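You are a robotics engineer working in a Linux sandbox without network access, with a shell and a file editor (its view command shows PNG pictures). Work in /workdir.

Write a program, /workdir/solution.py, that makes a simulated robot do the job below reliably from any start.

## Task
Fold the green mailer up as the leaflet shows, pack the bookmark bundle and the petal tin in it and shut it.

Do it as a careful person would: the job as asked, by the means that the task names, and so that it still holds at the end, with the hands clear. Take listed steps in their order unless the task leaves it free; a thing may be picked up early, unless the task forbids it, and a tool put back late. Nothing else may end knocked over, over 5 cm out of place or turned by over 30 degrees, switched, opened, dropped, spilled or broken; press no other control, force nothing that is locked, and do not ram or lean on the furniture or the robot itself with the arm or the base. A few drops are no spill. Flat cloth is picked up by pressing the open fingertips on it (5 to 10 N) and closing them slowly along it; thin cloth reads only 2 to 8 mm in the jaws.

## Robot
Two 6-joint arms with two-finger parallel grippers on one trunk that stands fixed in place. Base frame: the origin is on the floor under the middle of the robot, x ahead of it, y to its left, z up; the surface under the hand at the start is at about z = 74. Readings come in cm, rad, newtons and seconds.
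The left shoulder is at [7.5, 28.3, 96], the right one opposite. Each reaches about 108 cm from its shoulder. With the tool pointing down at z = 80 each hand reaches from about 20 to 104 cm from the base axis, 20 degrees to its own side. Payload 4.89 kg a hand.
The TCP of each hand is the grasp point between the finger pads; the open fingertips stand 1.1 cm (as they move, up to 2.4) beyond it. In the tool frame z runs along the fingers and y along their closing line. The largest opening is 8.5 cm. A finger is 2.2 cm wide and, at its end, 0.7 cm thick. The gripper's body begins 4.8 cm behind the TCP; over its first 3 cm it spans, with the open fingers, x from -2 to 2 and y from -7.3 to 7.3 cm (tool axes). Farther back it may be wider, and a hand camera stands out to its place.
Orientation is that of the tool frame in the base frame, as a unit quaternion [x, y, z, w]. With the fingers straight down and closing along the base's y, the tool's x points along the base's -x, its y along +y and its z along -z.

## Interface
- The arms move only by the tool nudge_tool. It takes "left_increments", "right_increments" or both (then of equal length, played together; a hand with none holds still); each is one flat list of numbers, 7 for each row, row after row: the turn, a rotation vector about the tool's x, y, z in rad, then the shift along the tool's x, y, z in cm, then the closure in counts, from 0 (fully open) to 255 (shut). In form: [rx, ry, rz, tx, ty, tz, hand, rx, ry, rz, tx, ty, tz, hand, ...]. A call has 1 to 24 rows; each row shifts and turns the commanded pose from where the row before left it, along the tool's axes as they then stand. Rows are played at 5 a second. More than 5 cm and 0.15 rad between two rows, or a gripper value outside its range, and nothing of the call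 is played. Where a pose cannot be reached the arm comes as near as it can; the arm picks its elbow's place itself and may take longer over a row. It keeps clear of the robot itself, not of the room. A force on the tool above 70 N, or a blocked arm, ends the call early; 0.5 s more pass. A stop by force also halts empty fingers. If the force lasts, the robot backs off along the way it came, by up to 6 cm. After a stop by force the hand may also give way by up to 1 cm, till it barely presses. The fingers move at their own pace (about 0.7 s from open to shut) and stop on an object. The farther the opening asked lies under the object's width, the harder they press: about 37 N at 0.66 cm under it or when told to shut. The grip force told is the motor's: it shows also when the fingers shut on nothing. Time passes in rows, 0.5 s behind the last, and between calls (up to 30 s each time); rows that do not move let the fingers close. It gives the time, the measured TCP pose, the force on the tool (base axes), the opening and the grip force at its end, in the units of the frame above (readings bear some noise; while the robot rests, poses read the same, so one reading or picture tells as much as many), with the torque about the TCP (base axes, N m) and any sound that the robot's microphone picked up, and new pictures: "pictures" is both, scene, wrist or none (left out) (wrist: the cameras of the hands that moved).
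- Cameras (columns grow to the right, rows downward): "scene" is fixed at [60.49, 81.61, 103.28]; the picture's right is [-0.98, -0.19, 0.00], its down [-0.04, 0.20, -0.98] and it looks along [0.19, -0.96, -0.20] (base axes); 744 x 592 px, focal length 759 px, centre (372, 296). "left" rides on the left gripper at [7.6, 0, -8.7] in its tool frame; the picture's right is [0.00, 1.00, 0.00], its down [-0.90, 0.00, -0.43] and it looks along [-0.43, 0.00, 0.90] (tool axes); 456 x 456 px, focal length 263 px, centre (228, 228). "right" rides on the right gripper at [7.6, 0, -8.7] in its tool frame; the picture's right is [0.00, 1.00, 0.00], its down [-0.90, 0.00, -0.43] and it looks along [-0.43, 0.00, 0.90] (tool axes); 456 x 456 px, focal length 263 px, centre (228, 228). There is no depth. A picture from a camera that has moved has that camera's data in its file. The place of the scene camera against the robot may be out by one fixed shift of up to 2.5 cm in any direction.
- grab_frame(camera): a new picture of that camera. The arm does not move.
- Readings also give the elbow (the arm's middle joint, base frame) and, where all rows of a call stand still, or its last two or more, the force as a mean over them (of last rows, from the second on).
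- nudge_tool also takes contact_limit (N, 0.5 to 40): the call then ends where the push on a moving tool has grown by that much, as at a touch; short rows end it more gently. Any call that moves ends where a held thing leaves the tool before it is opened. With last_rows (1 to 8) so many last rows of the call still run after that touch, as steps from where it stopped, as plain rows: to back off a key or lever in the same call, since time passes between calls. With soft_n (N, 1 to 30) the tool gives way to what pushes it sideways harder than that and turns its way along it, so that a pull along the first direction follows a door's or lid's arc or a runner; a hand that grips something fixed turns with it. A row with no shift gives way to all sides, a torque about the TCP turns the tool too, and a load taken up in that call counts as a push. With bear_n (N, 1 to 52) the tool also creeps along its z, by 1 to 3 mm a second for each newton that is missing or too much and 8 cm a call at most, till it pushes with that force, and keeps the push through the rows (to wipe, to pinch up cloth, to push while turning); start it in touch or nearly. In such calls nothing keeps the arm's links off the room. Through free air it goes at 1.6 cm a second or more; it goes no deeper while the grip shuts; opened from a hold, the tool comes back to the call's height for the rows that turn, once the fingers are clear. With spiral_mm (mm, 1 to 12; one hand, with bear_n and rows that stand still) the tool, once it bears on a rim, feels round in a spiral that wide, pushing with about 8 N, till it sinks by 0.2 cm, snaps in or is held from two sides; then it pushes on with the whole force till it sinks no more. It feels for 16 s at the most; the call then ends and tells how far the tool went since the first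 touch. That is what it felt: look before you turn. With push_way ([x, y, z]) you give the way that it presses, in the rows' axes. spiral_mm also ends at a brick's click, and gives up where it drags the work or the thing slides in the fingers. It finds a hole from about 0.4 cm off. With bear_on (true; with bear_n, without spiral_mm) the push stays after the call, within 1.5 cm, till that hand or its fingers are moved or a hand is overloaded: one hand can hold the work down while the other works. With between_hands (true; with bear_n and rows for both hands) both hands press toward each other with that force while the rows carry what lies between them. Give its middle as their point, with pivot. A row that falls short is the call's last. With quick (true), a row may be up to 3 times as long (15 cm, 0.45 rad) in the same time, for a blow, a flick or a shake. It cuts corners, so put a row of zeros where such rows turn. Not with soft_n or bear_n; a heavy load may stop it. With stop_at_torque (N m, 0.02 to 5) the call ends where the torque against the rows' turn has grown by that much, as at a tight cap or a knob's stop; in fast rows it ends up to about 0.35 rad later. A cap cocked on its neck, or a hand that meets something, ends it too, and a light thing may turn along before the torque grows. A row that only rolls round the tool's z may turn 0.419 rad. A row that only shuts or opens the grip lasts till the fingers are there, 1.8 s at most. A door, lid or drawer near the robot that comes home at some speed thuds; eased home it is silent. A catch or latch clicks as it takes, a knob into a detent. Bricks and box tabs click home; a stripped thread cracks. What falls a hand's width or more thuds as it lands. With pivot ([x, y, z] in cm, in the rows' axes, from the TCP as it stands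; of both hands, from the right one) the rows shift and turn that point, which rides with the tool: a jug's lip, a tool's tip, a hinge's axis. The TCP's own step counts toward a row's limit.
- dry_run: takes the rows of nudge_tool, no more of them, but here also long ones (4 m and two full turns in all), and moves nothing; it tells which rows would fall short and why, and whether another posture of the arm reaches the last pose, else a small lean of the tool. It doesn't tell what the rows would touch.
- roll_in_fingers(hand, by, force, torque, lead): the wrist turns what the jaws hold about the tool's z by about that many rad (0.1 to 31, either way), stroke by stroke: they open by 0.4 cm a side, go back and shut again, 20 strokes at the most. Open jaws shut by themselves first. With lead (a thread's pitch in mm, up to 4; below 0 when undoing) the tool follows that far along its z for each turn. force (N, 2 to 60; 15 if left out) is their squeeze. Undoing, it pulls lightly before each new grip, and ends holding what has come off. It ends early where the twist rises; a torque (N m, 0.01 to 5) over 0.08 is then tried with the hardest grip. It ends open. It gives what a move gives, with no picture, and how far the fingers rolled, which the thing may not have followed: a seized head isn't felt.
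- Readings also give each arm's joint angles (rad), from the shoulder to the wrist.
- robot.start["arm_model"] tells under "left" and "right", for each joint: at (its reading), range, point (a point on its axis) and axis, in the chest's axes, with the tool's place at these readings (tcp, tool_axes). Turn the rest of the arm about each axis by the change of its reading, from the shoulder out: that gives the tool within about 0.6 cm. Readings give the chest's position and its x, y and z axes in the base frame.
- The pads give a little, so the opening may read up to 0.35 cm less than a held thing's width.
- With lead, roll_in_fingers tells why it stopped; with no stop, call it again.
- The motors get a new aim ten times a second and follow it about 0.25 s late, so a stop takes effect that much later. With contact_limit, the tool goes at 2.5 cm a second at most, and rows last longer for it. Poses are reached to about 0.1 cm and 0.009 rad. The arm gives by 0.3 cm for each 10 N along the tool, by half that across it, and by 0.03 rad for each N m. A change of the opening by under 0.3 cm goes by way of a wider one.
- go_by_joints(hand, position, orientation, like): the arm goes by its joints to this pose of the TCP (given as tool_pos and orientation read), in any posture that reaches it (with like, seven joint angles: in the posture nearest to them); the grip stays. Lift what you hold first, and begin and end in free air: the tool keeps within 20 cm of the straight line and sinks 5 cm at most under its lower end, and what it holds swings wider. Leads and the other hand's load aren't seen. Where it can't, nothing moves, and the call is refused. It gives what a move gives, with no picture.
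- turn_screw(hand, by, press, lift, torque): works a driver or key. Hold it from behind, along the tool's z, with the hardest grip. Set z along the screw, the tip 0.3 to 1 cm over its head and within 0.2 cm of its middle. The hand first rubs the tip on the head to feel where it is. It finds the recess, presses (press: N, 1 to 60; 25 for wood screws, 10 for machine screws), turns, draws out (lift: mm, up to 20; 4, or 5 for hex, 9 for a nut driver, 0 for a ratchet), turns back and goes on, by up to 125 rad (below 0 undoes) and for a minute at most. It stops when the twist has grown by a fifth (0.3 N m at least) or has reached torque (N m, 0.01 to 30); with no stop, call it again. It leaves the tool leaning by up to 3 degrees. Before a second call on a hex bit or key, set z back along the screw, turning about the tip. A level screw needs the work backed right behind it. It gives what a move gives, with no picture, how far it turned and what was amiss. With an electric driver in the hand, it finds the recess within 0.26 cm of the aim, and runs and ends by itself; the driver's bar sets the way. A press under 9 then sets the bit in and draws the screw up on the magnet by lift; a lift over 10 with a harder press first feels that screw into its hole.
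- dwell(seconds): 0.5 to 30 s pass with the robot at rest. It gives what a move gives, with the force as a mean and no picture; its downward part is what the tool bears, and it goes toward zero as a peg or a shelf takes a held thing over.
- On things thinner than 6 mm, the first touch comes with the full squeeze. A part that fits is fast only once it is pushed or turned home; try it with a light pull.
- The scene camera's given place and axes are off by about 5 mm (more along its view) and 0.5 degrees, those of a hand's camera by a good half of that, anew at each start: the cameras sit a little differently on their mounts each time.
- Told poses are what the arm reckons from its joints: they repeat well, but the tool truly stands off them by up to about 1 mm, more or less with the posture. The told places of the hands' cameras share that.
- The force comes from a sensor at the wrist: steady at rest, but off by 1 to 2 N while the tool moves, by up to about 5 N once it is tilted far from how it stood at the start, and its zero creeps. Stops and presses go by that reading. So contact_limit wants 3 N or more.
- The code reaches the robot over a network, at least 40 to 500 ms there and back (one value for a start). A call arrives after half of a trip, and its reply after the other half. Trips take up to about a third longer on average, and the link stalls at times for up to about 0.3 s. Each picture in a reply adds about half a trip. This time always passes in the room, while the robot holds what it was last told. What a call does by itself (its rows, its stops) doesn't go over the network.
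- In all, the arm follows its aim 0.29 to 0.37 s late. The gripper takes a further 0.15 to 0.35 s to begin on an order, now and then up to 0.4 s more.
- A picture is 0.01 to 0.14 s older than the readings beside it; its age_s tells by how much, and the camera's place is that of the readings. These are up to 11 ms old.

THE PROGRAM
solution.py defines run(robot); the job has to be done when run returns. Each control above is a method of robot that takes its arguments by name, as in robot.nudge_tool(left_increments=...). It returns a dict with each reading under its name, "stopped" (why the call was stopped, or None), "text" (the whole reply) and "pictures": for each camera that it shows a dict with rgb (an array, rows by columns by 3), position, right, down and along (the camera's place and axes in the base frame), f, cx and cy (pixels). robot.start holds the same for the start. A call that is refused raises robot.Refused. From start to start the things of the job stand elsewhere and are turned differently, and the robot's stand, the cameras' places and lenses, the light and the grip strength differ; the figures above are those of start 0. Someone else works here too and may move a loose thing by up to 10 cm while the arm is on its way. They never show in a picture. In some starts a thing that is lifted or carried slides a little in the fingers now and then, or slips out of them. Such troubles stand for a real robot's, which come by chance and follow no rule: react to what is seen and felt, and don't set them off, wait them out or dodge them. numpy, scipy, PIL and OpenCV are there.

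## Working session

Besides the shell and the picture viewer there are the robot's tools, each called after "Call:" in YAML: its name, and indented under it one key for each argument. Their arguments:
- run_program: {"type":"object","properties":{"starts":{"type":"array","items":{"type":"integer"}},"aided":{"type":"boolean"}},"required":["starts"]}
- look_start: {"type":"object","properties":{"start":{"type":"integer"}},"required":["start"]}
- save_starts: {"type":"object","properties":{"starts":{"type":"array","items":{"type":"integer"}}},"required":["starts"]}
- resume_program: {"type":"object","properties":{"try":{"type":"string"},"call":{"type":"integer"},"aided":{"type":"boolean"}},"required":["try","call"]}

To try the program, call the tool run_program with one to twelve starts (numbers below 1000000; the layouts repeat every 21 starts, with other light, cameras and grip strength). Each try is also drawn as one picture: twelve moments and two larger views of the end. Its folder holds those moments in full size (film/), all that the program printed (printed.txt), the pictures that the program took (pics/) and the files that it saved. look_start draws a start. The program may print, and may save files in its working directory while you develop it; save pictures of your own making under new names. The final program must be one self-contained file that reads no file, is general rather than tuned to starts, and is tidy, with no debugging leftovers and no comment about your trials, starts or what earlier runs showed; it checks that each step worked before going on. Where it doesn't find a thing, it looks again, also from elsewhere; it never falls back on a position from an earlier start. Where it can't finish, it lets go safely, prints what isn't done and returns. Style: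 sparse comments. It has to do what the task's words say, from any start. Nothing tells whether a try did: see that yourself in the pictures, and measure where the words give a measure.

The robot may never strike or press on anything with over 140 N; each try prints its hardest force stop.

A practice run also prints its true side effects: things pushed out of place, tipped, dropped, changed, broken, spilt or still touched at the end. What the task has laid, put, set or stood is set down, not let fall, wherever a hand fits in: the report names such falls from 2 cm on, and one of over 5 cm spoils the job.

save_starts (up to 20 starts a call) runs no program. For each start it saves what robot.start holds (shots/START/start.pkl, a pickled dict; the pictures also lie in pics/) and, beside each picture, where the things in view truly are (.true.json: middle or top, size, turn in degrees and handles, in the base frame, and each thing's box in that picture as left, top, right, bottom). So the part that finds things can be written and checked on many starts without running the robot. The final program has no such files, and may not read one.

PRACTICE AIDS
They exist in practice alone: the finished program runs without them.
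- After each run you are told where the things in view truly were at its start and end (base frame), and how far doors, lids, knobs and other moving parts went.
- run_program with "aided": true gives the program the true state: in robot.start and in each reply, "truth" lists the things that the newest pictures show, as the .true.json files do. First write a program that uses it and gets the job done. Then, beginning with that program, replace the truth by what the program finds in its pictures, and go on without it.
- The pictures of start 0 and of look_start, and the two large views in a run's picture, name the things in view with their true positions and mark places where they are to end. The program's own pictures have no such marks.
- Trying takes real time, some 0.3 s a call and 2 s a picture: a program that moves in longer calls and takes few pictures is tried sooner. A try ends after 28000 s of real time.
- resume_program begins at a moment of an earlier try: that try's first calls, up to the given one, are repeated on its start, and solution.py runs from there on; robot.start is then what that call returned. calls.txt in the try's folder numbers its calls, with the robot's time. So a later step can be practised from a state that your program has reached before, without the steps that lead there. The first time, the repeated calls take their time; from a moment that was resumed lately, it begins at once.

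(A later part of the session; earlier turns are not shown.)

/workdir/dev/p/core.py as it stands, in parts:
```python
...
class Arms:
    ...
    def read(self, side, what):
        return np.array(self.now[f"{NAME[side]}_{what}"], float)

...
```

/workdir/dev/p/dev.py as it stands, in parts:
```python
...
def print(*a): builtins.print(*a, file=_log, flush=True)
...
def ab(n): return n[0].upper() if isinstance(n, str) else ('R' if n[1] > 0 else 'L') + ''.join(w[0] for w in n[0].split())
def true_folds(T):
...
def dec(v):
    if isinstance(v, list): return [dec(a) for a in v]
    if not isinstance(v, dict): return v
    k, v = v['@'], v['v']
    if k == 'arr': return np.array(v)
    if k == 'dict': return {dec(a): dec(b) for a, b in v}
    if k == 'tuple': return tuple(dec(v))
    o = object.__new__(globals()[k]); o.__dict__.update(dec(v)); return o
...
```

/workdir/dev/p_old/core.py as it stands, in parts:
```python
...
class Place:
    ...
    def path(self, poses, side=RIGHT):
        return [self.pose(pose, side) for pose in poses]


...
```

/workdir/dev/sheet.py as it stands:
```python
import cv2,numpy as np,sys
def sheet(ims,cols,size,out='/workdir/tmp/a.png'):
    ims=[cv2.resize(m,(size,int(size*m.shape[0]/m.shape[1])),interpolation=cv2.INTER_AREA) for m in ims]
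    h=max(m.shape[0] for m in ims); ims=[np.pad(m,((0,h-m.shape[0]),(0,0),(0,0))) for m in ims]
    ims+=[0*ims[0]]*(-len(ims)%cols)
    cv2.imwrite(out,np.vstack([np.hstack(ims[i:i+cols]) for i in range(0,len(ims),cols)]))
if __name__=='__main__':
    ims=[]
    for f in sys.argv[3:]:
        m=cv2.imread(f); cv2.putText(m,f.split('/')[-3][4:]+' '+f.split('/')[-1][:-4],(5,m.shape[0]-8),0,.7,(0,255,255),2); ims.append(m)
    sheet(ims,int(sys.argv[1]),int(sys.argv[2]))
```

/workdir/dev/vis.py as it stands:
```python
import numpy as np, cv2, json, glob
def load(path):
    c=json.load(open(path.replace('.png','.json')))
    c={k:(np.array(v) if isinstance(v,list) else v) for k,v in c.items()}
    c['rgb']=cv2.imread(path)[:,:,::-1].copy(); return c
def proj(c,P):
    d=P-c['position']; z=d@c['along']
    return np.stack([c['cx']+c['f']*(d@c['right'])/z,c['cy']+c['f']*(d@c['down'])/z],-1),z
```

View /workdir/start0/pics/000_scene.png

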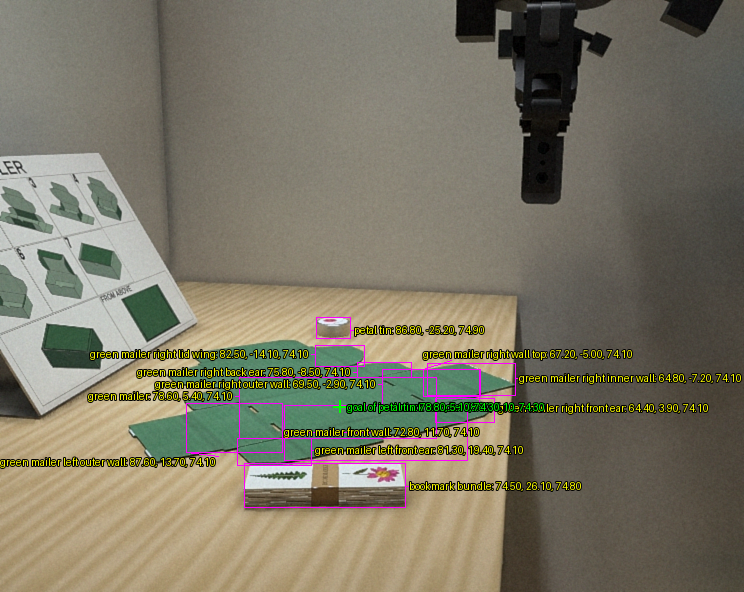

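```bash
cd /workdir; dev/logs 044_start21 . 220; dev/logs 044_start29 . 220
```

```text
== 044_start21
#6 10s spot bundle [74.54 26.11] 195 err [0.04 0.01] 1
#15 28s spot bundle [82.04 39.95] 194 err [0.14 -0.05] 0
#18 31s blank M 78.6 5.4 -137 | err -0.01 -0.07 -0.4 
#22 43s cage (([16., -8]), 0) (([-16., 8]), 1) to [65.5 6] -90
#25 46s blank M 66.1 5.7 -90 | err -0.03 0.00 -0.0 
#40 76s calibrated M 66.1 5.7 -90 | err -0.09 0.13 -0.7 
#51 100s push_front M 66.3 5.7 -90 F=73 | err -0.02 0.08 0.3 
#60 126s pull M 68.8 6.1 150 F=70 | err -0.02 -0.13 -0.3 Rfe+3
#73 164s push_back M 68.9 6.1 150 F=57 B=65 | err 0.01 -0.07 -0.2 
#82 194s pull M 69.5 6.1 -90 F=57 B=62 | err -0.05 0.12 -0.5 
#96 242s push_ears M 69.6 6.1 -90 F=73 Lfe=85 Lbe=83 B=59 | err 0.01 0.15 -0.3 
#110 287s push_ears M 69.7 6.2 -90 F=73 Rfe=84 Rbe=84 Lfe=85 Lbe=83 B=58 | err 0.02 0.10 -0.5 Rfe+3
#113 298s square_walls 2 r F[-1 0 0] l* F[1 0 1] g4.96 M 69.7 6.2 -90 F=73 B=57 Rfe=84 Rbe=84 Lfe=85 Lbe=83
#115 301s square_walls 2 r F[0 0 0] l* F[1 1 2] g0.29 M 69.7 6.2 -91 F=73 B=57 Rfe=84 Rbe=84 Lfe=85 Lbe=83
#118 309s square_walls 3 r* F[0 -1 -1] g8.47 l* F[1 1 11] g0.29 M 69.9 6.2 -91 F=92 B=57 Rfe=84 Rbe=84 Lfe=85 Lbe=83
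#120 312s square_walls 5 r* F[1 1 0] g8.51 l F[-1 0 11] g0.32 M 69.8 6.2 -91 F=92 B=87 Rfe=84 Rbe=84 Lfe=85 Lbe=83
#122 314s square_walls 8 r* F[2 2 3] g8.51 l F[-1 1 9] g0.32 M 69.8 6.2 -91 F=92 B=87 Rfe=84 Rbe=84 Lfe=85 Lbe=83
#124 315s square_walls 8 r* F[1 0 11] g8.51 l F[0 2 9] g0.32 M 69.8 6.2 -91 F=92 B=86 Rfe=84 Rbe=84 Lfe=85 Lbe=83
#126 318s square_walls 11 r F[1 2 10] g8.51 l* F[0 1 0] g3.00 M 69.7 6.2 -91 F=92 B=86 Rfe=84 Rbe=84 Lfe=85 Lbe=83
#128 322s square_walls 12 r F[1 1 10] g8.51 l* F[0 0 1] g2.60 M 69.7 6.2 -91 F=92 B=86 Rfe=84 Rbe=84 Lfe=85 Lbe=83
#130 324s square_walls 13 r F[0 2 10] g8.51 l* F[0 -3 12] g2.60 M 69.7 6.2 -91 F=92 B=86 Rfe=84 Rbe=84 Lfe=85 Lbe=83
#132 330s square_walls 14 r F[0 2 10] g8.51 l* F[-1 -3 13] g0.44 M 69.7 6.2 -91 F=92 B=86 Rfe=84 Rbe=84 Lfe=86 Lbe=86
#134 334s square_walls 15 r* F[0 -1 -1] g8.47 l F[2 -2 13] g0.29 M 69.6 6.1 -92 F=74 B=68 Rbe=84 Lfe=88 Lbe=88
#137 342s square_walls 17 r* F[0 0 1] g5.00 l F[2 -2 14] g0.29 M 69.6 6.1 -92 F=74 B=68 Rfe=83 Rbe=84 Lfe=88 Lbe=88
#139 345s square_walls 17 r* F[3 -2 1] g1.37 l F[-3 3 14] g0.32 M 70.6 6.3 0.1 -87 t1 | F=76 B=68 Rfe=83 Rbe=84 Lfe=88 Lbe=89
#139 345s SETBACK the grip missed check_grip:2<grab_front:3<square_walls:17<roll_open_sides:8 g 1.37 0.32
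#143 350s insist M 70.6 5.8 -86 F=73 Rfe=83 Rbe=84 Lfe=85 Lbe=83 B=65 | err -0.02 0.11 -0.4 L+3 Rfe+3 B-3
#146 362s square_walls 2 r F[0 0 0] l* F[1 0 2] g4.92 M 70.6 5.8 -86 F=73 B=65 Rfe=83 Rbe=84 Lfe=85 Lbe=83
#148 366s square_walls 2 r F[0 1 0] l* F[1 1 2] g0.29 M 70.7 5.8 -86 F=74 B=65 Rfe=83 Rbe=84 Lfe=85 Lbe=83
#151 373s square_walls 3 r* F[0 -2 0] g8.51 l* F[4 0 11] g0.29 M 70.8 5.8 -87 F=92 B=64 Rfe=83 Rbe=84 Lfe=85 Lbe=83
#153 376s square_walls 5 r* F[0 0 -1] g8.51 l F[3 0 11] g0.32 M 70.7 5.7 -87 F=92 B=86 Rfe=83 Rbe=84 Lfe=85 Lbe=83
#155 378s square_walls 8 r* F[1 1 1] g8.51 l F[-1 -1 10] g0.32 M 70.7 5.7 -87 F=92 B=87 Rfe=83 Rbe=84 Lfe=85 Lbe=83
#157 379s square_walls 8 r* F[1 -1 8] g8.51 l F[-1 1 9] g0.32 M 70.7 5.7 -87 F=92 B=86 Rfe=83 Rbe=84 Lfe=85 Lbe=83
#159 380s square_walls 8 r* F[0 1 12] g8.51 l F[0 0 9] g0.32 M 70.7 5.7 -87 F=92 B=86 Rfe=83 Rbe=84 Lfe=85 Lbe=83
#161 383s square_walls 11 r F[0 1 13] g8.51 l* F[1 1 0] g3.00 M 70.6 5.8 -87 F=92 B=86 Rfe=83 Rbe=84 Lfe=85 Lbe=83
#163 387s square_walls 12 r F[0 1 12] g8.51 l* F[1 0 1] g2.60 M 70.6 5.8 -87 F=92 B=86 Rfe=83 Rbe=84 Lfe=85 Lbe=83
#165 389s square_walls 13 r F[0 2 12] g8.51 l* F[-1 -3 13] g2.60 M 70.6 5.7 -87 F=92 B=86 Rfe=83 Rbe=84 Lfe=85 Lbe=83
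#167 392s square_walls 14 r F[0 2 12] g8.51 l* F[-1 -3 13] g0.36 M 70.6 5.7 -87 F=92 B=86 Rfe=83 Rbe=84 Lfe=87 Lbe=87
#169 395s square_walls 15 r* F[0 -2 0] g8.51 l F[2 -2 14] g0.36 M 70.6 5.7 -87 F=92 B=86 Rbe=84 Lfe=88 Lbe=87
#172 403s square_walls 17 r* F[0 0 0] g5.00 l F[2 -2 12] g0.36 M 70.7 5.8 -87 F=92 B=86 Rfe=83 Rbe=84 Lfe=88 Lbe=88
#174 406s square_walls 17 r* F[-1 1 1] g0.32 l F[2 -2 13] g0.36 M 70.7 5.8 -87 F=92 B=86 Rfe=83 Rbe=84 Lfe=88 Lbe=88
#176 408s square_walls 18 r* F[-1 1 0] g0.32 l F[3 -1 13] g0.32 M 70.7 5.7 -87 F=87 B=86 Rfe=83 Rbe=84 Lfe=88 Lbe=88
#178 411s square_walls 19 r* F[0 0 0] g3.48 l F[3 -1 13] g0.32 M 70.7 5.8 -86 F=86 B=86 Rfe=83 Rbe=84 Lfe=88 Lbe=88
#180 414s square_walls M 70.7 5.8 -86 F=86 B=86 Rfe=83 Lfe=88 Lbe=88 | err -0.08 0.27 -0.5 Lfe+3
 #202 NOTE heard: click, click
#210 486s roll_open_sides M 71.3 6.0 -86 Ro=90 Rt=80 Ri=100 L-ok B=85 | err 0.06 0.26 -0.3 
#218 515s pull M 69.4 6.1 -90 Ro=90 Rt=80 Ri=100 Lfe=89 L-ok B=85 | err 0.06 0.09 0.5 
#221 525s spot bundle [81.99 40.03] 194 err [0.09 0.03] 0
#232 550s pack M 69.2 6.1 -89 Ro=90 Rt=80 Ri=100 Lfe=89 Lbe=90 L-ok B=85 | err 0.05 0.17 -0.1 Rw+3
#235 559s spot al tin [86.84 -25.18] 0 err [0.04 0.02] 0
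#245 581s pack M 69.2 6.1 -89 Ro=90 Rt=80 Ri=100 Lfe=89 L-ok B=85 | err 0.06 0.18 -0.1 Rw+3
 #250 NOTE heard: click, click
#265 649s push_lid_flaps est 69.4 6.0 -89 F=83 B=89 T=41 Rbe=90 Rw=87 R-ok Lbe=90 Lw=88 L-ok
#265 649s TROUBLE Refused('row 2 steps farther than a row can; nothing moved') _answer:53 < call:67 < g:1356 < play:213 < move:223 < travel:849 < views:867 < views_of_box:878 < look:884 < look:1405 < push_lid_flaps:1293 
== 044_start29
#6 10s spot bundle [81.43 25.44] 324 err [0.23 -0.26] 0
#15 29s spot bundle [87.45 34.1] 324 err [0.25 -0.2] 0
#18 33s blank M 73.6 -9.5 -124 | err 0.30 0.02 0.5 
#22 45s cage (([16., -8]), 0) (([-16., 8]), 1) to [65.28 5.94] -89
#25 48s blank M 66.0 8.2 -90 | err 0.25 -0.15 -0.0 
#40 77s calibrated M 66.0 8.2 -90 | err -0.10 -0.04 -0.2 
#51 100s push_front M 66.1 8.2 -90 F=72 | err 0.02 0.02 0.2 
#60 126s pull M 69.1 5.9 151 F=70 | err 0.07 0.15 0.6 Rw-11
#73 164s push_back M 69.2 5.9 151 F=57 B=64 | err 0.12 0.11 0.2 F-4
#82 194s pull M 69.3 5.9 -89 F=56 B=63 | err -0.01 -0.18 0.1 
#96 239s push_ears M 69.2 5.8 -89 F=73 Lfe=86 Lbe=86 B=57 | err -0.07 -0.11 0.2 
#110 284s push_ears M 69.3 6.0 -88 F=73 Rfe=87 Rbe=83 Lfe=86 Lbe=86 B=58 | err -0.01 -0.12 -0.3 
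#113 295s square_walls 2 r F[0 0 1] l* F[-1 0 -1] g4.95 M 69.3 6.0 -88 F=73 B=58 Rfe=87 Rbe=83 Lfe=86 Lbe=86
#115 298s square_walls 2 r F[0 0 0] l* F[0 0 -1] g0.29 M 69.4 6.0 -88 F=74 B=58 Rfe=87 Rbe=83 Lfe=86 Lbe=86
#118 305s square_walls 3 r* F[1 -1 4] g8.51 l* F[-1 -2 10] g0.33 M 69.5 6.0 -88 F=92 B=58 Rfe=87 Rbe=83 Lfe=86 Lbe=86
#120 308s square_walls 5 r* F[2 1 3] g8.51 l F[-3 -3 9] g0.33 M 69.5 6.0 -88 F=92 B=92 Rfe=87 Rbe=83 Lfe=86 Lbe=86
#122 310s square_walls 8 r* F[2 3 8] g8.51 l F[-2 -2 9] g0.33 M 69.5 6.0 -88 F=92 B=92 Rfe=87 Rbe=83 Lfe=86 Lbe=86
#124 311s square_walls 8 r* F[2 4 15] g8.56 l F[-2 -2 10] g0.33 M 69.5 6.0 -88 F=92 B=92 Rfe=87 Rbe=83 Lfe=86 Lbe=86
#126 314s square_walls 11 r F[2 3 14] g8.51 l* F[-1 0 -1] g2.99 M 69.3 6.0 -88 F=92 B=91 Rfe=88 Rbe=83 Lfe=86 Lbe=86
#128 318s square_walls 12 r F[0 2 15] g8.51 l* F[2 -1 -1] g2.60 M 69.3 6.0 -88 F=92 B=91 Rfe=88 Rbe=83 Lfe=86 Lbe=86
#130 320s square_walls 13 r F[1 2 15] g8.51 l* F[-1 -5 15] g2.64 M 69.3 6.0 -88 B=91 Rfe=88 Rbe=83 Lfe=86 Lbe=86
#132 326s square_walls 14 r F[1 2 15] g8.51 l* F[2 -2 14] g0.33 M 69.3 6.0 -88 B=92 Rfe=88 Rbe=83 Lbe=90
#134 329s square_walls 15 r* F[1 -1 3] g8.51 l F[2 -1 13] g0.33 M 69.3 6.0 -88 F=92 B=92 Rbe=83 Lbe=90
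#137 337s square_walls 17 r* F[0 0 1] g4.99 l F[2 -1 14] g0.33 M 69.3 6.0 -88 F=91 B=92 Rfe=87 Rbe=83 Lbe=90
#139 340s square_walls 17 r* F[0 2 1] g0.29 l F[2 -2 15] g0.33 M 69.3 6.0 -88 F=92 B=92 Rfe=87 Rbe=83 Lbe=90
#141 342s square_walls 18 r* F[0 1 0] g0.33 l F[2 -2 14] g0.33 M 69.3 6.0 -89 F=86 B=92 Rfe=87 Rbe=83 Lbe=90
#143 345s square_walls 19 r* F[0 1 0] g3.48 l F[2 -3 14] g0.33 M 69.3 6.0 -88 F=85 B=92 Rfe=87 Rbe=83 Lbe=90
#145 348s square_walls M 69.3 6.0 -88 F=84 B=92 Rfe=87 Lbe=90 | err 0.01 -0.09 -0.2 
 #160 NOTE stopped in row 24 (left hand): the held thing left the tool
 #168 NOTE stopped in row 16 (right hand): the held thing left the tool
#180 471s roll_open_sides M 54.6 1.1 34.1 -46 t16 | F=81 B=82 L=3 Rbe=90 Ro=90 Rt=58 Ri=121 Lbe=85 Lw=-7 Lo=48 | err -4.43 14.75 -42.2 F+5 B+4 L-3 Rt+23 Ri-23 Lbe+5 Lw+8 Lo+42
#180 471s TROUBLE Trouble("the mailer can't be made out") look:890 < look:1405 < roll_open_sides:1226 < insist:816 < roll_sides:1233 < run:1429
```

```bash
cd /workdir; dev/logs 044_start24 . 220 | sed -n '14,70p'; dev/logs 044_start26 "square|roll|NOTE" 220; dev/logs 044_start27 "square|roll|NOTE" 220
```

```text
#105 282s push_ears M 68.7 6.1 -89 F=74 Lfe=85 Lbe=85 B=59 | err -0.09 0.01 -0.6 
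#119 329s push_ears M 68.7 6.2 -90 F=74 Rfe=86 Rbe=84 Lfe=85 Lbe=85 B=59 | err -0.06 -0.03 0.3 
#122 341s square_walls 2 r F[0 0 0] l* F[0 0 1] g4.99 M 68.7 6.2 -90 F=74 B=59 Rfe=86 Rbe=84 Lfe=85 Lbe=85
#124 345s square_walls 2 r F[0 -1 0] l* F[0 -1 1] g0.27 M 68.7 6.2 -90 F=74 B=59 Rfe=86 Rbe=84 Lfe=85 Lbe=85
#127 352s square_walls 3 r* F[1 -5 1] g8.50 l* F[3 -2 12] g0.27 M 68.8 6.2 -89 F=92 B=59 Rfe=86 Rbe=84 Lfe=85 Lbe=85
#129 356s square_walls 5 r* F[1 -3 0] g8.50 l F[4 -1 12] g0.31 M 68.7 6.2 0.1 -90 t1 | F=92 B=89 Rfe=86 Rbe=84 Lfe=85 Lbe=85
#131 358s square_walls 8 r* F[1 -1 8] g8.50 l F[1 -1 11] g0.31 M 68.7 6.2 -90 F=92 B=88 Rfe=86 Rbe=84 Lfe=85 Lbe=85
#133 359s square_walls 8 r* F[-1 -1 12] g8.50 l F[1 0 12] g0.31 M 68.7 6.2 -90 F=92 B=88 Rfe=86 Rbe=84 Lfe=85 Lbe=85
#135 362s square_walls 11 r F[-1 -1 14] g8.50 l* F[1 0 0] g3.00 M 68.6 6.2 -90 F=92 B=88 Rfe=86 Rbe=84 Lfe=85 Lbe=85
#137 367s square_walls 12 r F[0 -2 14] g8.50 l* F[-1 -1 1] g2.61 M 68.6 6.2 -90 F=92 B=88 Rfe=86 Rbe=84 Lfe=85 Lbe=85
#139 369s square_walls 13 r F[-1 -2 13] g8.50 l* F[-2 -4 15] g2.61 M 68.6 6.2 -90 F=92 B=88 Rfe=86 Rbe=84 Lfe=85 Lbe=85
#141 372s square_walls 14 r F[-1 -2 14] g8.50 l* F[0 -2 15] g0.31 M 68.6 6.2 -90 B=88 Rfe=86 Rbe=84 Lfe=88 Lbe=88
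#143 375s square_walls 15 r* F[0 -5 1] g8.50 l F[1 -3 16] g0.31 M 68.6 6.2 -90 F=92 B=89 Rbe=84 Lfe=89 Lbe=89
#146 384s square_walls 17 r* F[0 -2 0] g4.99 l F[1 -2 14] g0.31 M 68.7 6.2 -89 F=92 B=89 Rfe=86 Rbe=84 Lfe=89 Lbe=89
#148 387s square_walls 17 r* F[-1 0 0] g0.31 l F[0 -3 15] g0.31 M 68.6 6.2 -90 F=92 B=89 Rfe=86 Rbe=84 Lfe=89 Lbe=89
#150 389s square_walls 18 r* F[0 -1 0] g0.31 l F[1 -2 15] g0.31 M 68.6 6.2 -90 F=86 B=89 Rfe=86 Rbe=84 Lfe=89 Lbe=89
#152 392s square_walls 19 r* F[-1 -2 0] g3.47 l F[0 -2 13] g0.31 M 68.6 6.2 -90 F=86 B=89 Rfe=86 Rbe=84 Lfe=89 Lbe=89
#154 395s square_walls M 68.7 6.2 -90 F=86 B=89 Rfe=86 Lfe=89 Lbe=89 | err -0.13 -0.02 0.4 
 #178 NOTE heard: click, click
#182 466s roll_open_sides M 68.9 6.3 -89 R-ok Lo=90 Lt=70 Li=108 B=88 | err -0.06 0.10 -0.5 Lt+11 Li-10
#185 482s spot bundle [86.42 39.23] 63 err [0.02 0.03] 0
 #189 NOTE stopped in row 12 (left hand): the held thing left the tool
#194 500s pack M 68.9 6.3 -89 F=86 R-ok Lo=90 Lt=70 Li=108 B=88 | err -0.07 0.10 -0.5 Lt+11 Li-10
#200 514s spot bundle [82.85 37.14] 38 err [-0.05 0.04] 0
#211 541s pack M 68.6 6.3 -89 F=85 R-ok Lo=90 Lt=70 Li=108 B=87 | err -0.03 0.12 -0.2 Lt+11 Li-10
#214 553s spot al tin [75.24 -43.4] 0 err [0.04 0] 0
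#225 577s pack M 68.6 6.3 -89 R-ok Lo=90 Lt=70 Li=108 B=87 | err -0.07 0.12 -0.2 Lt+11 Li-10
#245 645s push_lid_flaps est 68.7 6.4 -89 F=85 B=89 T=41 Rbe=90 Rw=87 R-ok Lbe=90 Lw=88 L-ok
#245 645s TROUBLE Refused('row 2 steps farther than a row can; nothing moved') _answer:53 < call:67 < g:1356 < play:213 < move:223 < travel:849 < views:867 < views_of_box:878 < look:884 < look:1405 < push_lid_flaps:1293 
== 044_start26
#135 338s square_walls 2 r F[0 0 0] l* F[2 1 0] g4.96 M 69.2 6.2 -90 F=73 B=58 Rfe=85 Rbe=84 Lfe=85 Lbe=85
#137 342s square_walls 2 r F[0 0 0] l* F[2 1 0] g0.29 M 69.3 6.2 -90 F=74 B=58 Rfe=85 Rbe=84 Lfe=85 Lbe=85
#140 349s square_walls 3 r* F[-2 4 -4] g8.52 l* F[5 1 11] g0.29 M 69.4 6.3 -89 F=92 B=58 Rfe=85 Rbe=84 Lfe=85 Lbe=85
#142 352s square_walls 5 r* F[0 7 -4] g8.52 l F[3 0 12] g0.32 M 69.3 6.3 -90 F=92 B=90 Rfe=85 Rbe=84 Lfe=85 Lbe=85
#144 354s square_walls 8 r* F[0 7 4] g8.52 l F[2 1 11] g0.29 M 69.3 6.3 -90 F=92 B=90 Rfe=85 Rbe=84 Lfe=85 Lbe=85
#146 356s square_walls 8 r* F[1 7 10] g8.56 l F[1 2 10] g0.29 M 69.3 6.3 -90 F=92 B=90 Rfe=85 Rbe=84 Lfe=85 Lbe=85
#148 359s square_walls 11 r F[-1 8 9] g8.52 l* F[2 2 0] g3.00 M 69.3 6.3 -90 F=92 B=90 Rfe=86 Rbe=84 Lfe=85 Lbe=85
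#150 363s square_walls 12 r F[-2 8 10] g8.56 l* F[0 -1 0] g2.59 M 69.3 6.3 -90 F=92 B=90 Rfe=86 Rbe=84 Lfe=85 Lbe=85
#152 365s square_walls 13 r F[-2 8 8] g8.52 l* F[-1 -4 15] g2.59 M 69.3 6.3 -90 F=92 B=90 Rfe=86 Rbe=84 Lfe=85 Lbe=85
#154 372s square_walls 14 r F[-2 7 8] g8.52 l* F[-1 -4 14] g0.32 M 69.3 6.3 -90 F=92 B=90 Rfe=85 Rbe=84 Lfe=89 Lbe=89
#156 375s square_walls 15 r* F[-1 4 -5] g8.52 l F[0 -4 14] g0.32 M 69.4 6.3 -90 F=92 B=90 Rbe=84 Lfe=89 Lbe=89
#159 383s square_walls 17 r* F[0 2 -1] g4.92 l F[0 -4 14] g0.32 M 69.4 6.2 -90 F=92 B=90 Rfe=85 Rbe=84 Lfe=89 Lbe=89
#161 387s square_walls 17 r* F[-1 4 -1] g0.32 l F[0 -4 14] g0.32 M 69.4 6.2 -90 F=92 B=90 Rfe=85 Rbe=84 Lfe=89 Lbe=89
#163 389s square_walls 18 r* F[-2 4 0] g0.32 l F[2 -3 15] g0.32 M 69.3 6.2 -90 F=86 B=90 Rfe=85 Rbe=84 Lfe=89 Lbe=89
#165 392s square_walls 19 r* F[0 2 -1] g3.48 l F[1 -3 14] g0.32 M 69.3 6.2 -90 F=86 B=90 Rfe=85 Rbe=84 Lfe=89 Lbe=89
#167 395s square_walls M 69.4 6.2 -90 F=86 B=90 Rfe=85 Lfe=89 Lbe=89 | err 0.06 -0.07 -0.1 Lbe+3
 #187 NOTE heard: click, click
 #191 NOTE heard: click, click
#195 463s roll_open_sides M 69.9 6.1 -90 R-ok L-ok B=88 | err 0.10 0.02 0.5 
== 044_start27
#140 348s square_walls 2 r F[-1 0 0] l* F[0 -2 -1] g5.04 M 69.8 6.0 -89 F=74 B=57 Rfe=86 Rbe=84 Lfe=86 Lbe=84
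#142 352s square_walls 2 r F[-1 0 1] l* F[0 -1 -1] g0.29 M 69.8 6.0 -89 F=74 B=57 Rfe=86 Rbe=84 Lfe=86 Lbe=84
#145 359s square_walls 3 r* F[0 -1 1] g8.53 l* F[0 -3 10] g0.29 M 69.9 6.0 -89 F=92 B=57 Rfe=86 Rbe=84 Lfe=86 Lbe=84
#147 362s square_walls 5 r* F[2 1 1] g8.53 l F[-1 -2 9] g0.32 M 69.8 6.0 -89 F=92 B=89 Rfe=86 Rbe=84 Lfe=86 Lbe=84
#149 364s square_walls 8 r* F[1 1 6] g8.53 l F[0 -1 9] g0.32 M 69.8 6.0 -89 F=92 B=90 Rfe=86 Rbe=84 Lfe=86 Lbe=84
#151 365s square_walls 8 r* F[1 -1 13] g8.57 l F[0 -1 9] g0.32 M 69.8 6.0 -89 F=92 B=90 Rfe=86 Rbe=84 Lfe=86 Lbe=84
#153 368s square_walls 11 r F[2 -1 13] g8.57 l* F[-1 0 -1] g2.99 M 69.8 6.0 -89 F=92 B=90 Rfe=86 Rbe=84 Lfe=86 Lbe=84
#155 372s square_walls 12 r F[1 -1 14] g8.57 l* F[0 -2 -1] g2.59 M 69.8 6.0 -89 F=92 B=90 Rfe=86 Rbe=84 Lfe=86 Lbe=84
#157 374s square_walls 13 r F[1 0 13] g8.57 l* F[-1 -4 10] g2.59 M 69.8 6.0 -89 B=90 Rfe=86 Rbe=84 Lfe=86 Lbe=84
#159 377s square_walls 14 r F[1 1 13] g8.53 l* F[-2 -2 11] g0.36 M 69.8 6.0 -89 B=90 Rfe=86 Rbe=84 Lfe=88 Lbe=88
#161 380s square_walls 15 r* F[1 -1 2] g8.53 l F[-1 -2 11] g0.32 M 69.9 6.0 -89 F=92 B=90 Rbe=84 Lfe=88 Lbe=88
#164 388s square_walls 17 r* F[0 0 0] g4.93 l F[0 -2 11] g0.32 M 69.9 6.0 -89 F=92 B=90 Rfe=86 Rbe=84 Lfe=88 Lbe=88
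#166 391s square_walls 17 r* F[0 3 0] g0.29 l F[0 -3 11] g0.32 M 69.8 5.9 -89 F=92 B=90 Rfe=86 Rbe=84 Lfe=88 Lbe=88
#168 393s square_walls 18 r* F[-1 1 0] g0.32 l F[2 -3 12] g0.32 M 69.8 5.9 -89 F=86 B=90 Rfe=86 Rbe=84 Lfe=89 Lbe=88
#170 396s square_walls 19 r* F[-1 1 0] g3.49 l F[2 -3 12] g0.32 M 69.8 5.9 -89 F=86 B=90 Rfe=86 Rbe=84 Lfe=89 Lbe=88
#172 398s square_walls M 69.8 5.9 -89 F=86 B=90 Rfe=86 Lfe=89 Lbe=88 | err -0.02 0.19 0.2 Lfe+5 Lbe+3
 #193 NOTE heard: click, click
 #197 NOTE heard: click, click
#201 467s roll_open_sides M 70.4 6.0 -88 R-ok L-ok B=87 | err 0.04 0.08 -0.3 
```

```bash
cd /workdir; grep -n -i -B1 -A12 "def .*latch\|def .*seat\|def .*press_top" dev/ops0_proven.py | head -80; grep -n "click" -r runs/*/printed.txt runs/*/log.txt 2>/dev/null | cut -c1-150 | head -50
```

```text
runs/029_start4/log.txt:23:  #112 NOTE heard: click, click
runs/033_start4/log.txt:2:  #160 NOTE heard: click, click
runs/037_start34/log.txt:47:  #150 NOTE heard: click, click
runs/037_start34/log.txt:52:  #155 NOTE heard: click, click
runs/044_start21/log.txt:51:  #202 NOTE heard: click, click
runs/044_start21/log.txt:61:  #250 NOTE heard: click, click
runs/044_start24/log.txt:37:  #178 NOTE heard: click, click
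runs/044_start26/log.txt:38:  #187 NOTE heard: click, click
runs/044_start26/log.txt:39:  #191 NOTE heard: click, click
runs/044_start27/log.txt:40:  #193 NOTE heard: click, click
runs/044_start27/log.txt:41:  #197 NOTE heard: click, click
```

```bash
cd /workdir; python3 - <<'E'
import json,sys
sys.path.insert(0,'dev')
exec(open('dev/lab.py').read())
import glob
for d in sorted(glob.glob('runs/044*')):
    for f in sorted(glob.glob(d+'/look_*.json')):
        L=dec(json.load(open(f)))
        if L['name'] in('roll_open_sides','pack'):
            T=L['truth']; F=true_folds(T)
            print(d[-2:],f[-8:-5],{ab(k):round(v,1) for k,v in F.items() if k in('front','back') or k[0] in('outer','top','inner')})
            break
print([ (k,v) for k,v in T.items() if 'inner' in k])
E
sed -n 180,215p runs/044_start21/calls.txt | cut -c1-150
```

```text
21 210 {'Ro': 89.6, 'Rt': 79.7, 'Ri': 99.5, 'Lo': 89.5, 'Lt': 80.6, 'Li': 98.6, 'B': np.float64(85.0)}
24 182 {'Ro': 89.6, 'Rt': 80.5, 'Ri': 98.7, 'Lo': 89.8, 'Lt': 69.7, 'Li': 108.5, 'B': np.float64(88.0)}
26 195 {'Ro': 89.6, 'Rt': 80.3, 'Ri': 98.8, 'Lo': 89.6, 'Lt': 80.9, 'Li': 98.3, 'B': np.float64(88.0)}
27 201 {'Ro': 89.6, 'Rt': 80.3, 'Ri': 98.9, 'Lo': 89.6, 'Lt': 80.5, 'Li': 98.7, 'B': np.float64(87.0)}
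29 180 {'F': 81.3, 'B': 81.6, 'Ro': 90.5, 'Rt': 57.9, 'Ri': 120.8, 'Lo': 47.5}
[('right inner wall', {'name': 'green mailer right inner wall', 'centre': [59.9, -5.7, 111.6], 'handles': [[60.3, -5.4, 109.6]], 'moves': 'turns', 'axis': [-0.69, -0.67, -0.28], 'pivot': [59.3, -6.3, 114.4], 'now': 120.8, 'shut_open': [90.0, 0.0]})]
180 414.2 s grab_frame
181 420.8 s nudge_tool
182 422.7 s nudge_tool
183 423.9 s nudge_tool
184 425.3 s nudge_tool
185 428.9 s nudge_tool
186 435.1 s nudge_tool
187 436.7 s nudge_tool
188 438.1 s nudge_tool
189 440.2 s nudge_tool
190 442.9 s nudge_tool
191 445.4 s nudge_tool
192 447.4 s nudge_tool
193 448.6 s nudge_tool
194 450.1 s nudge_tool
195 453.7 s nudge_tool
196 460.0 s nudge_tool
197 461.6 s nudge_tool
198 463.0 s nudge_tool
199 465.1 s nudge_tool
200 467.1 s nudge_tool
201 471.1 s nudge_tool
202 472.6 s nudge_tool
203 474.1 s nudge_tool
204 476.1 s nudge_tool
205 480.1 s nudge_tool
206 481.6 s nudge_tool
207 483.0 s nudge_tool
208 485.6 s nudge_tool
209 485.6 s grab_frame
210 485.8 s grab_frame
211 498.7 s nudge_tool
212 503.3 s nudge_tool
213 506.9 s nudge_tool
214 508.2 s nudge_tool
215 510.8 s nudge_tool
```

```bash
cd /workdir; grep -n "^def " dev/ops0_proven.py; sed -n '/^def sides/,/^def [a-z]/p' dev/ops0_proven.py | head -70; sed -n 36,56p runs/037_start34/log.txt | cut -c1-220
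```

```text
7:def ramp(x, xs, ys):
11:def on_panel(hinge, out, up, angle, r, R, gap=0.0):
17:def run_on(arms, paths, **o):
24:def press(arms, side, pose, newtons):
29:def lift_off(arms, side, h=8):
33:def front_push(a):
37:def pinch_pose(w, gap):
42:def tow_pose(w, gap):
46:def tow(arms, box, side, goal, w):
55:def fold_front(arms, box, top=140):
68:def back_push(a):
73:def fold_back(arms, box, side, top=138):
89:def back_ear_push(angle):
95:def front_ear_push(angle, w=82):
100:def grab_front(arms, box, side, w):
105:def drop_front(arms, box, side, w):
109:def slide(arms, box, side, goal, w):
115:def fold_ears(arms, box, side, top=165):
124:def ear_pinch(gap):
128:def brace_pose(w, roll):
135:def check(arms, name, lo, hi):
140:def square_walls(arms, box, side):
174:def flap_push(a):
178:def roll_push(angle, r=4.4, top=None):
191:def fold_side(arms, box, side, hold, pivot):
208:def home(arms, *sides):
212:def see(arms, guess):
221:def lid_axes(angle):
225:def wall_grip(gap):
229:def grab_wall(arms, box, side):
234:def drop_wall(arms, box, side):
238:def wing_push(a):
244:def fold_wing(arms, box, side, top=175):
254:def tuck_grip(angle, gap):
259:def fold_tuck(arms, box, side, top=82):
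269:def corner_grip(lid, tuck, lean, gap=4.1):
279:def lid_push(lid):
283:def wall_press():
288:def tuck_push(tuck):
295:def shut_lid(arms, box, side):
#137 332s roll_side 5 r* F[-1  0 -1] l F[-1  2 -2] g0.33 
#138 334s roll_side 6 r F[ 0  1 -2] l* F[-2  0 12] g0.33 
#139 337s roll_side 7 r* F[ 1  0 -1] l F[-1 -2 13] g0.28 
#141 345s roll_side 8 r* F[-7  0  7] g2.20 l F[ 2  3 11] g0.33 
#142 347s roll_side 10 r* F[-7  0  8] g2.15 l F[ 1  3 10] g0.33 
#143 348s roll_side 10 r* F[ 5 -1  4] g0.95 l F[ 0  3 11] g0.33 
#145 353s roll_side 3 r F[2 0 6] g0.95 l* F[-2  3  1] 
#146 355s roll_side 4 r* F[ 1 -1 12] g0.93 l* F[-1  3  1] 
#147 356s roll_side 5 r F[ 0  0 11] g0.93 l* F[-2  4  1] 
#148 358s roll_side 6 r* F[ 2 -4 21] g0.93 l F[-2  3  0] 
#149 362s roll_side 7 r F[ 2 -2 19] g0.93 l* F[-3  4  1] 
  #150 NOTE heard: click, click
#151 370s roll_side 8 r F[ 0 -1 19] g0.95 l* F[ 5 -2  7] g1.68 
#152 371s roll_side 10 r F[ 1 -1 18] g0.95 l* F[-2 -1  7] g0.93 
#153 374s latch 2 r F[ 1 -2 19] g0.95 l* F[ 0  0 -1] g2.05 
#154 378s latch 3 r F[ 1 -1 19] g0.95 l* F[0 0 0] 
  #155 NOTE heard: click, click
#155 379s latch 3 r F[ 0  0 18] g0.95 l* F[-1 -3 18] 
#156 381s latch 4 r F[ 1 -1 19] g0.95 l* F[0 1 0] 
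#157 383s latch 2 r* F[1 1 1] g1.95 l F[-1  1  0] 
#158 387s latch 3 r* F[-1  0  0] l F[-1  0  0] 
```

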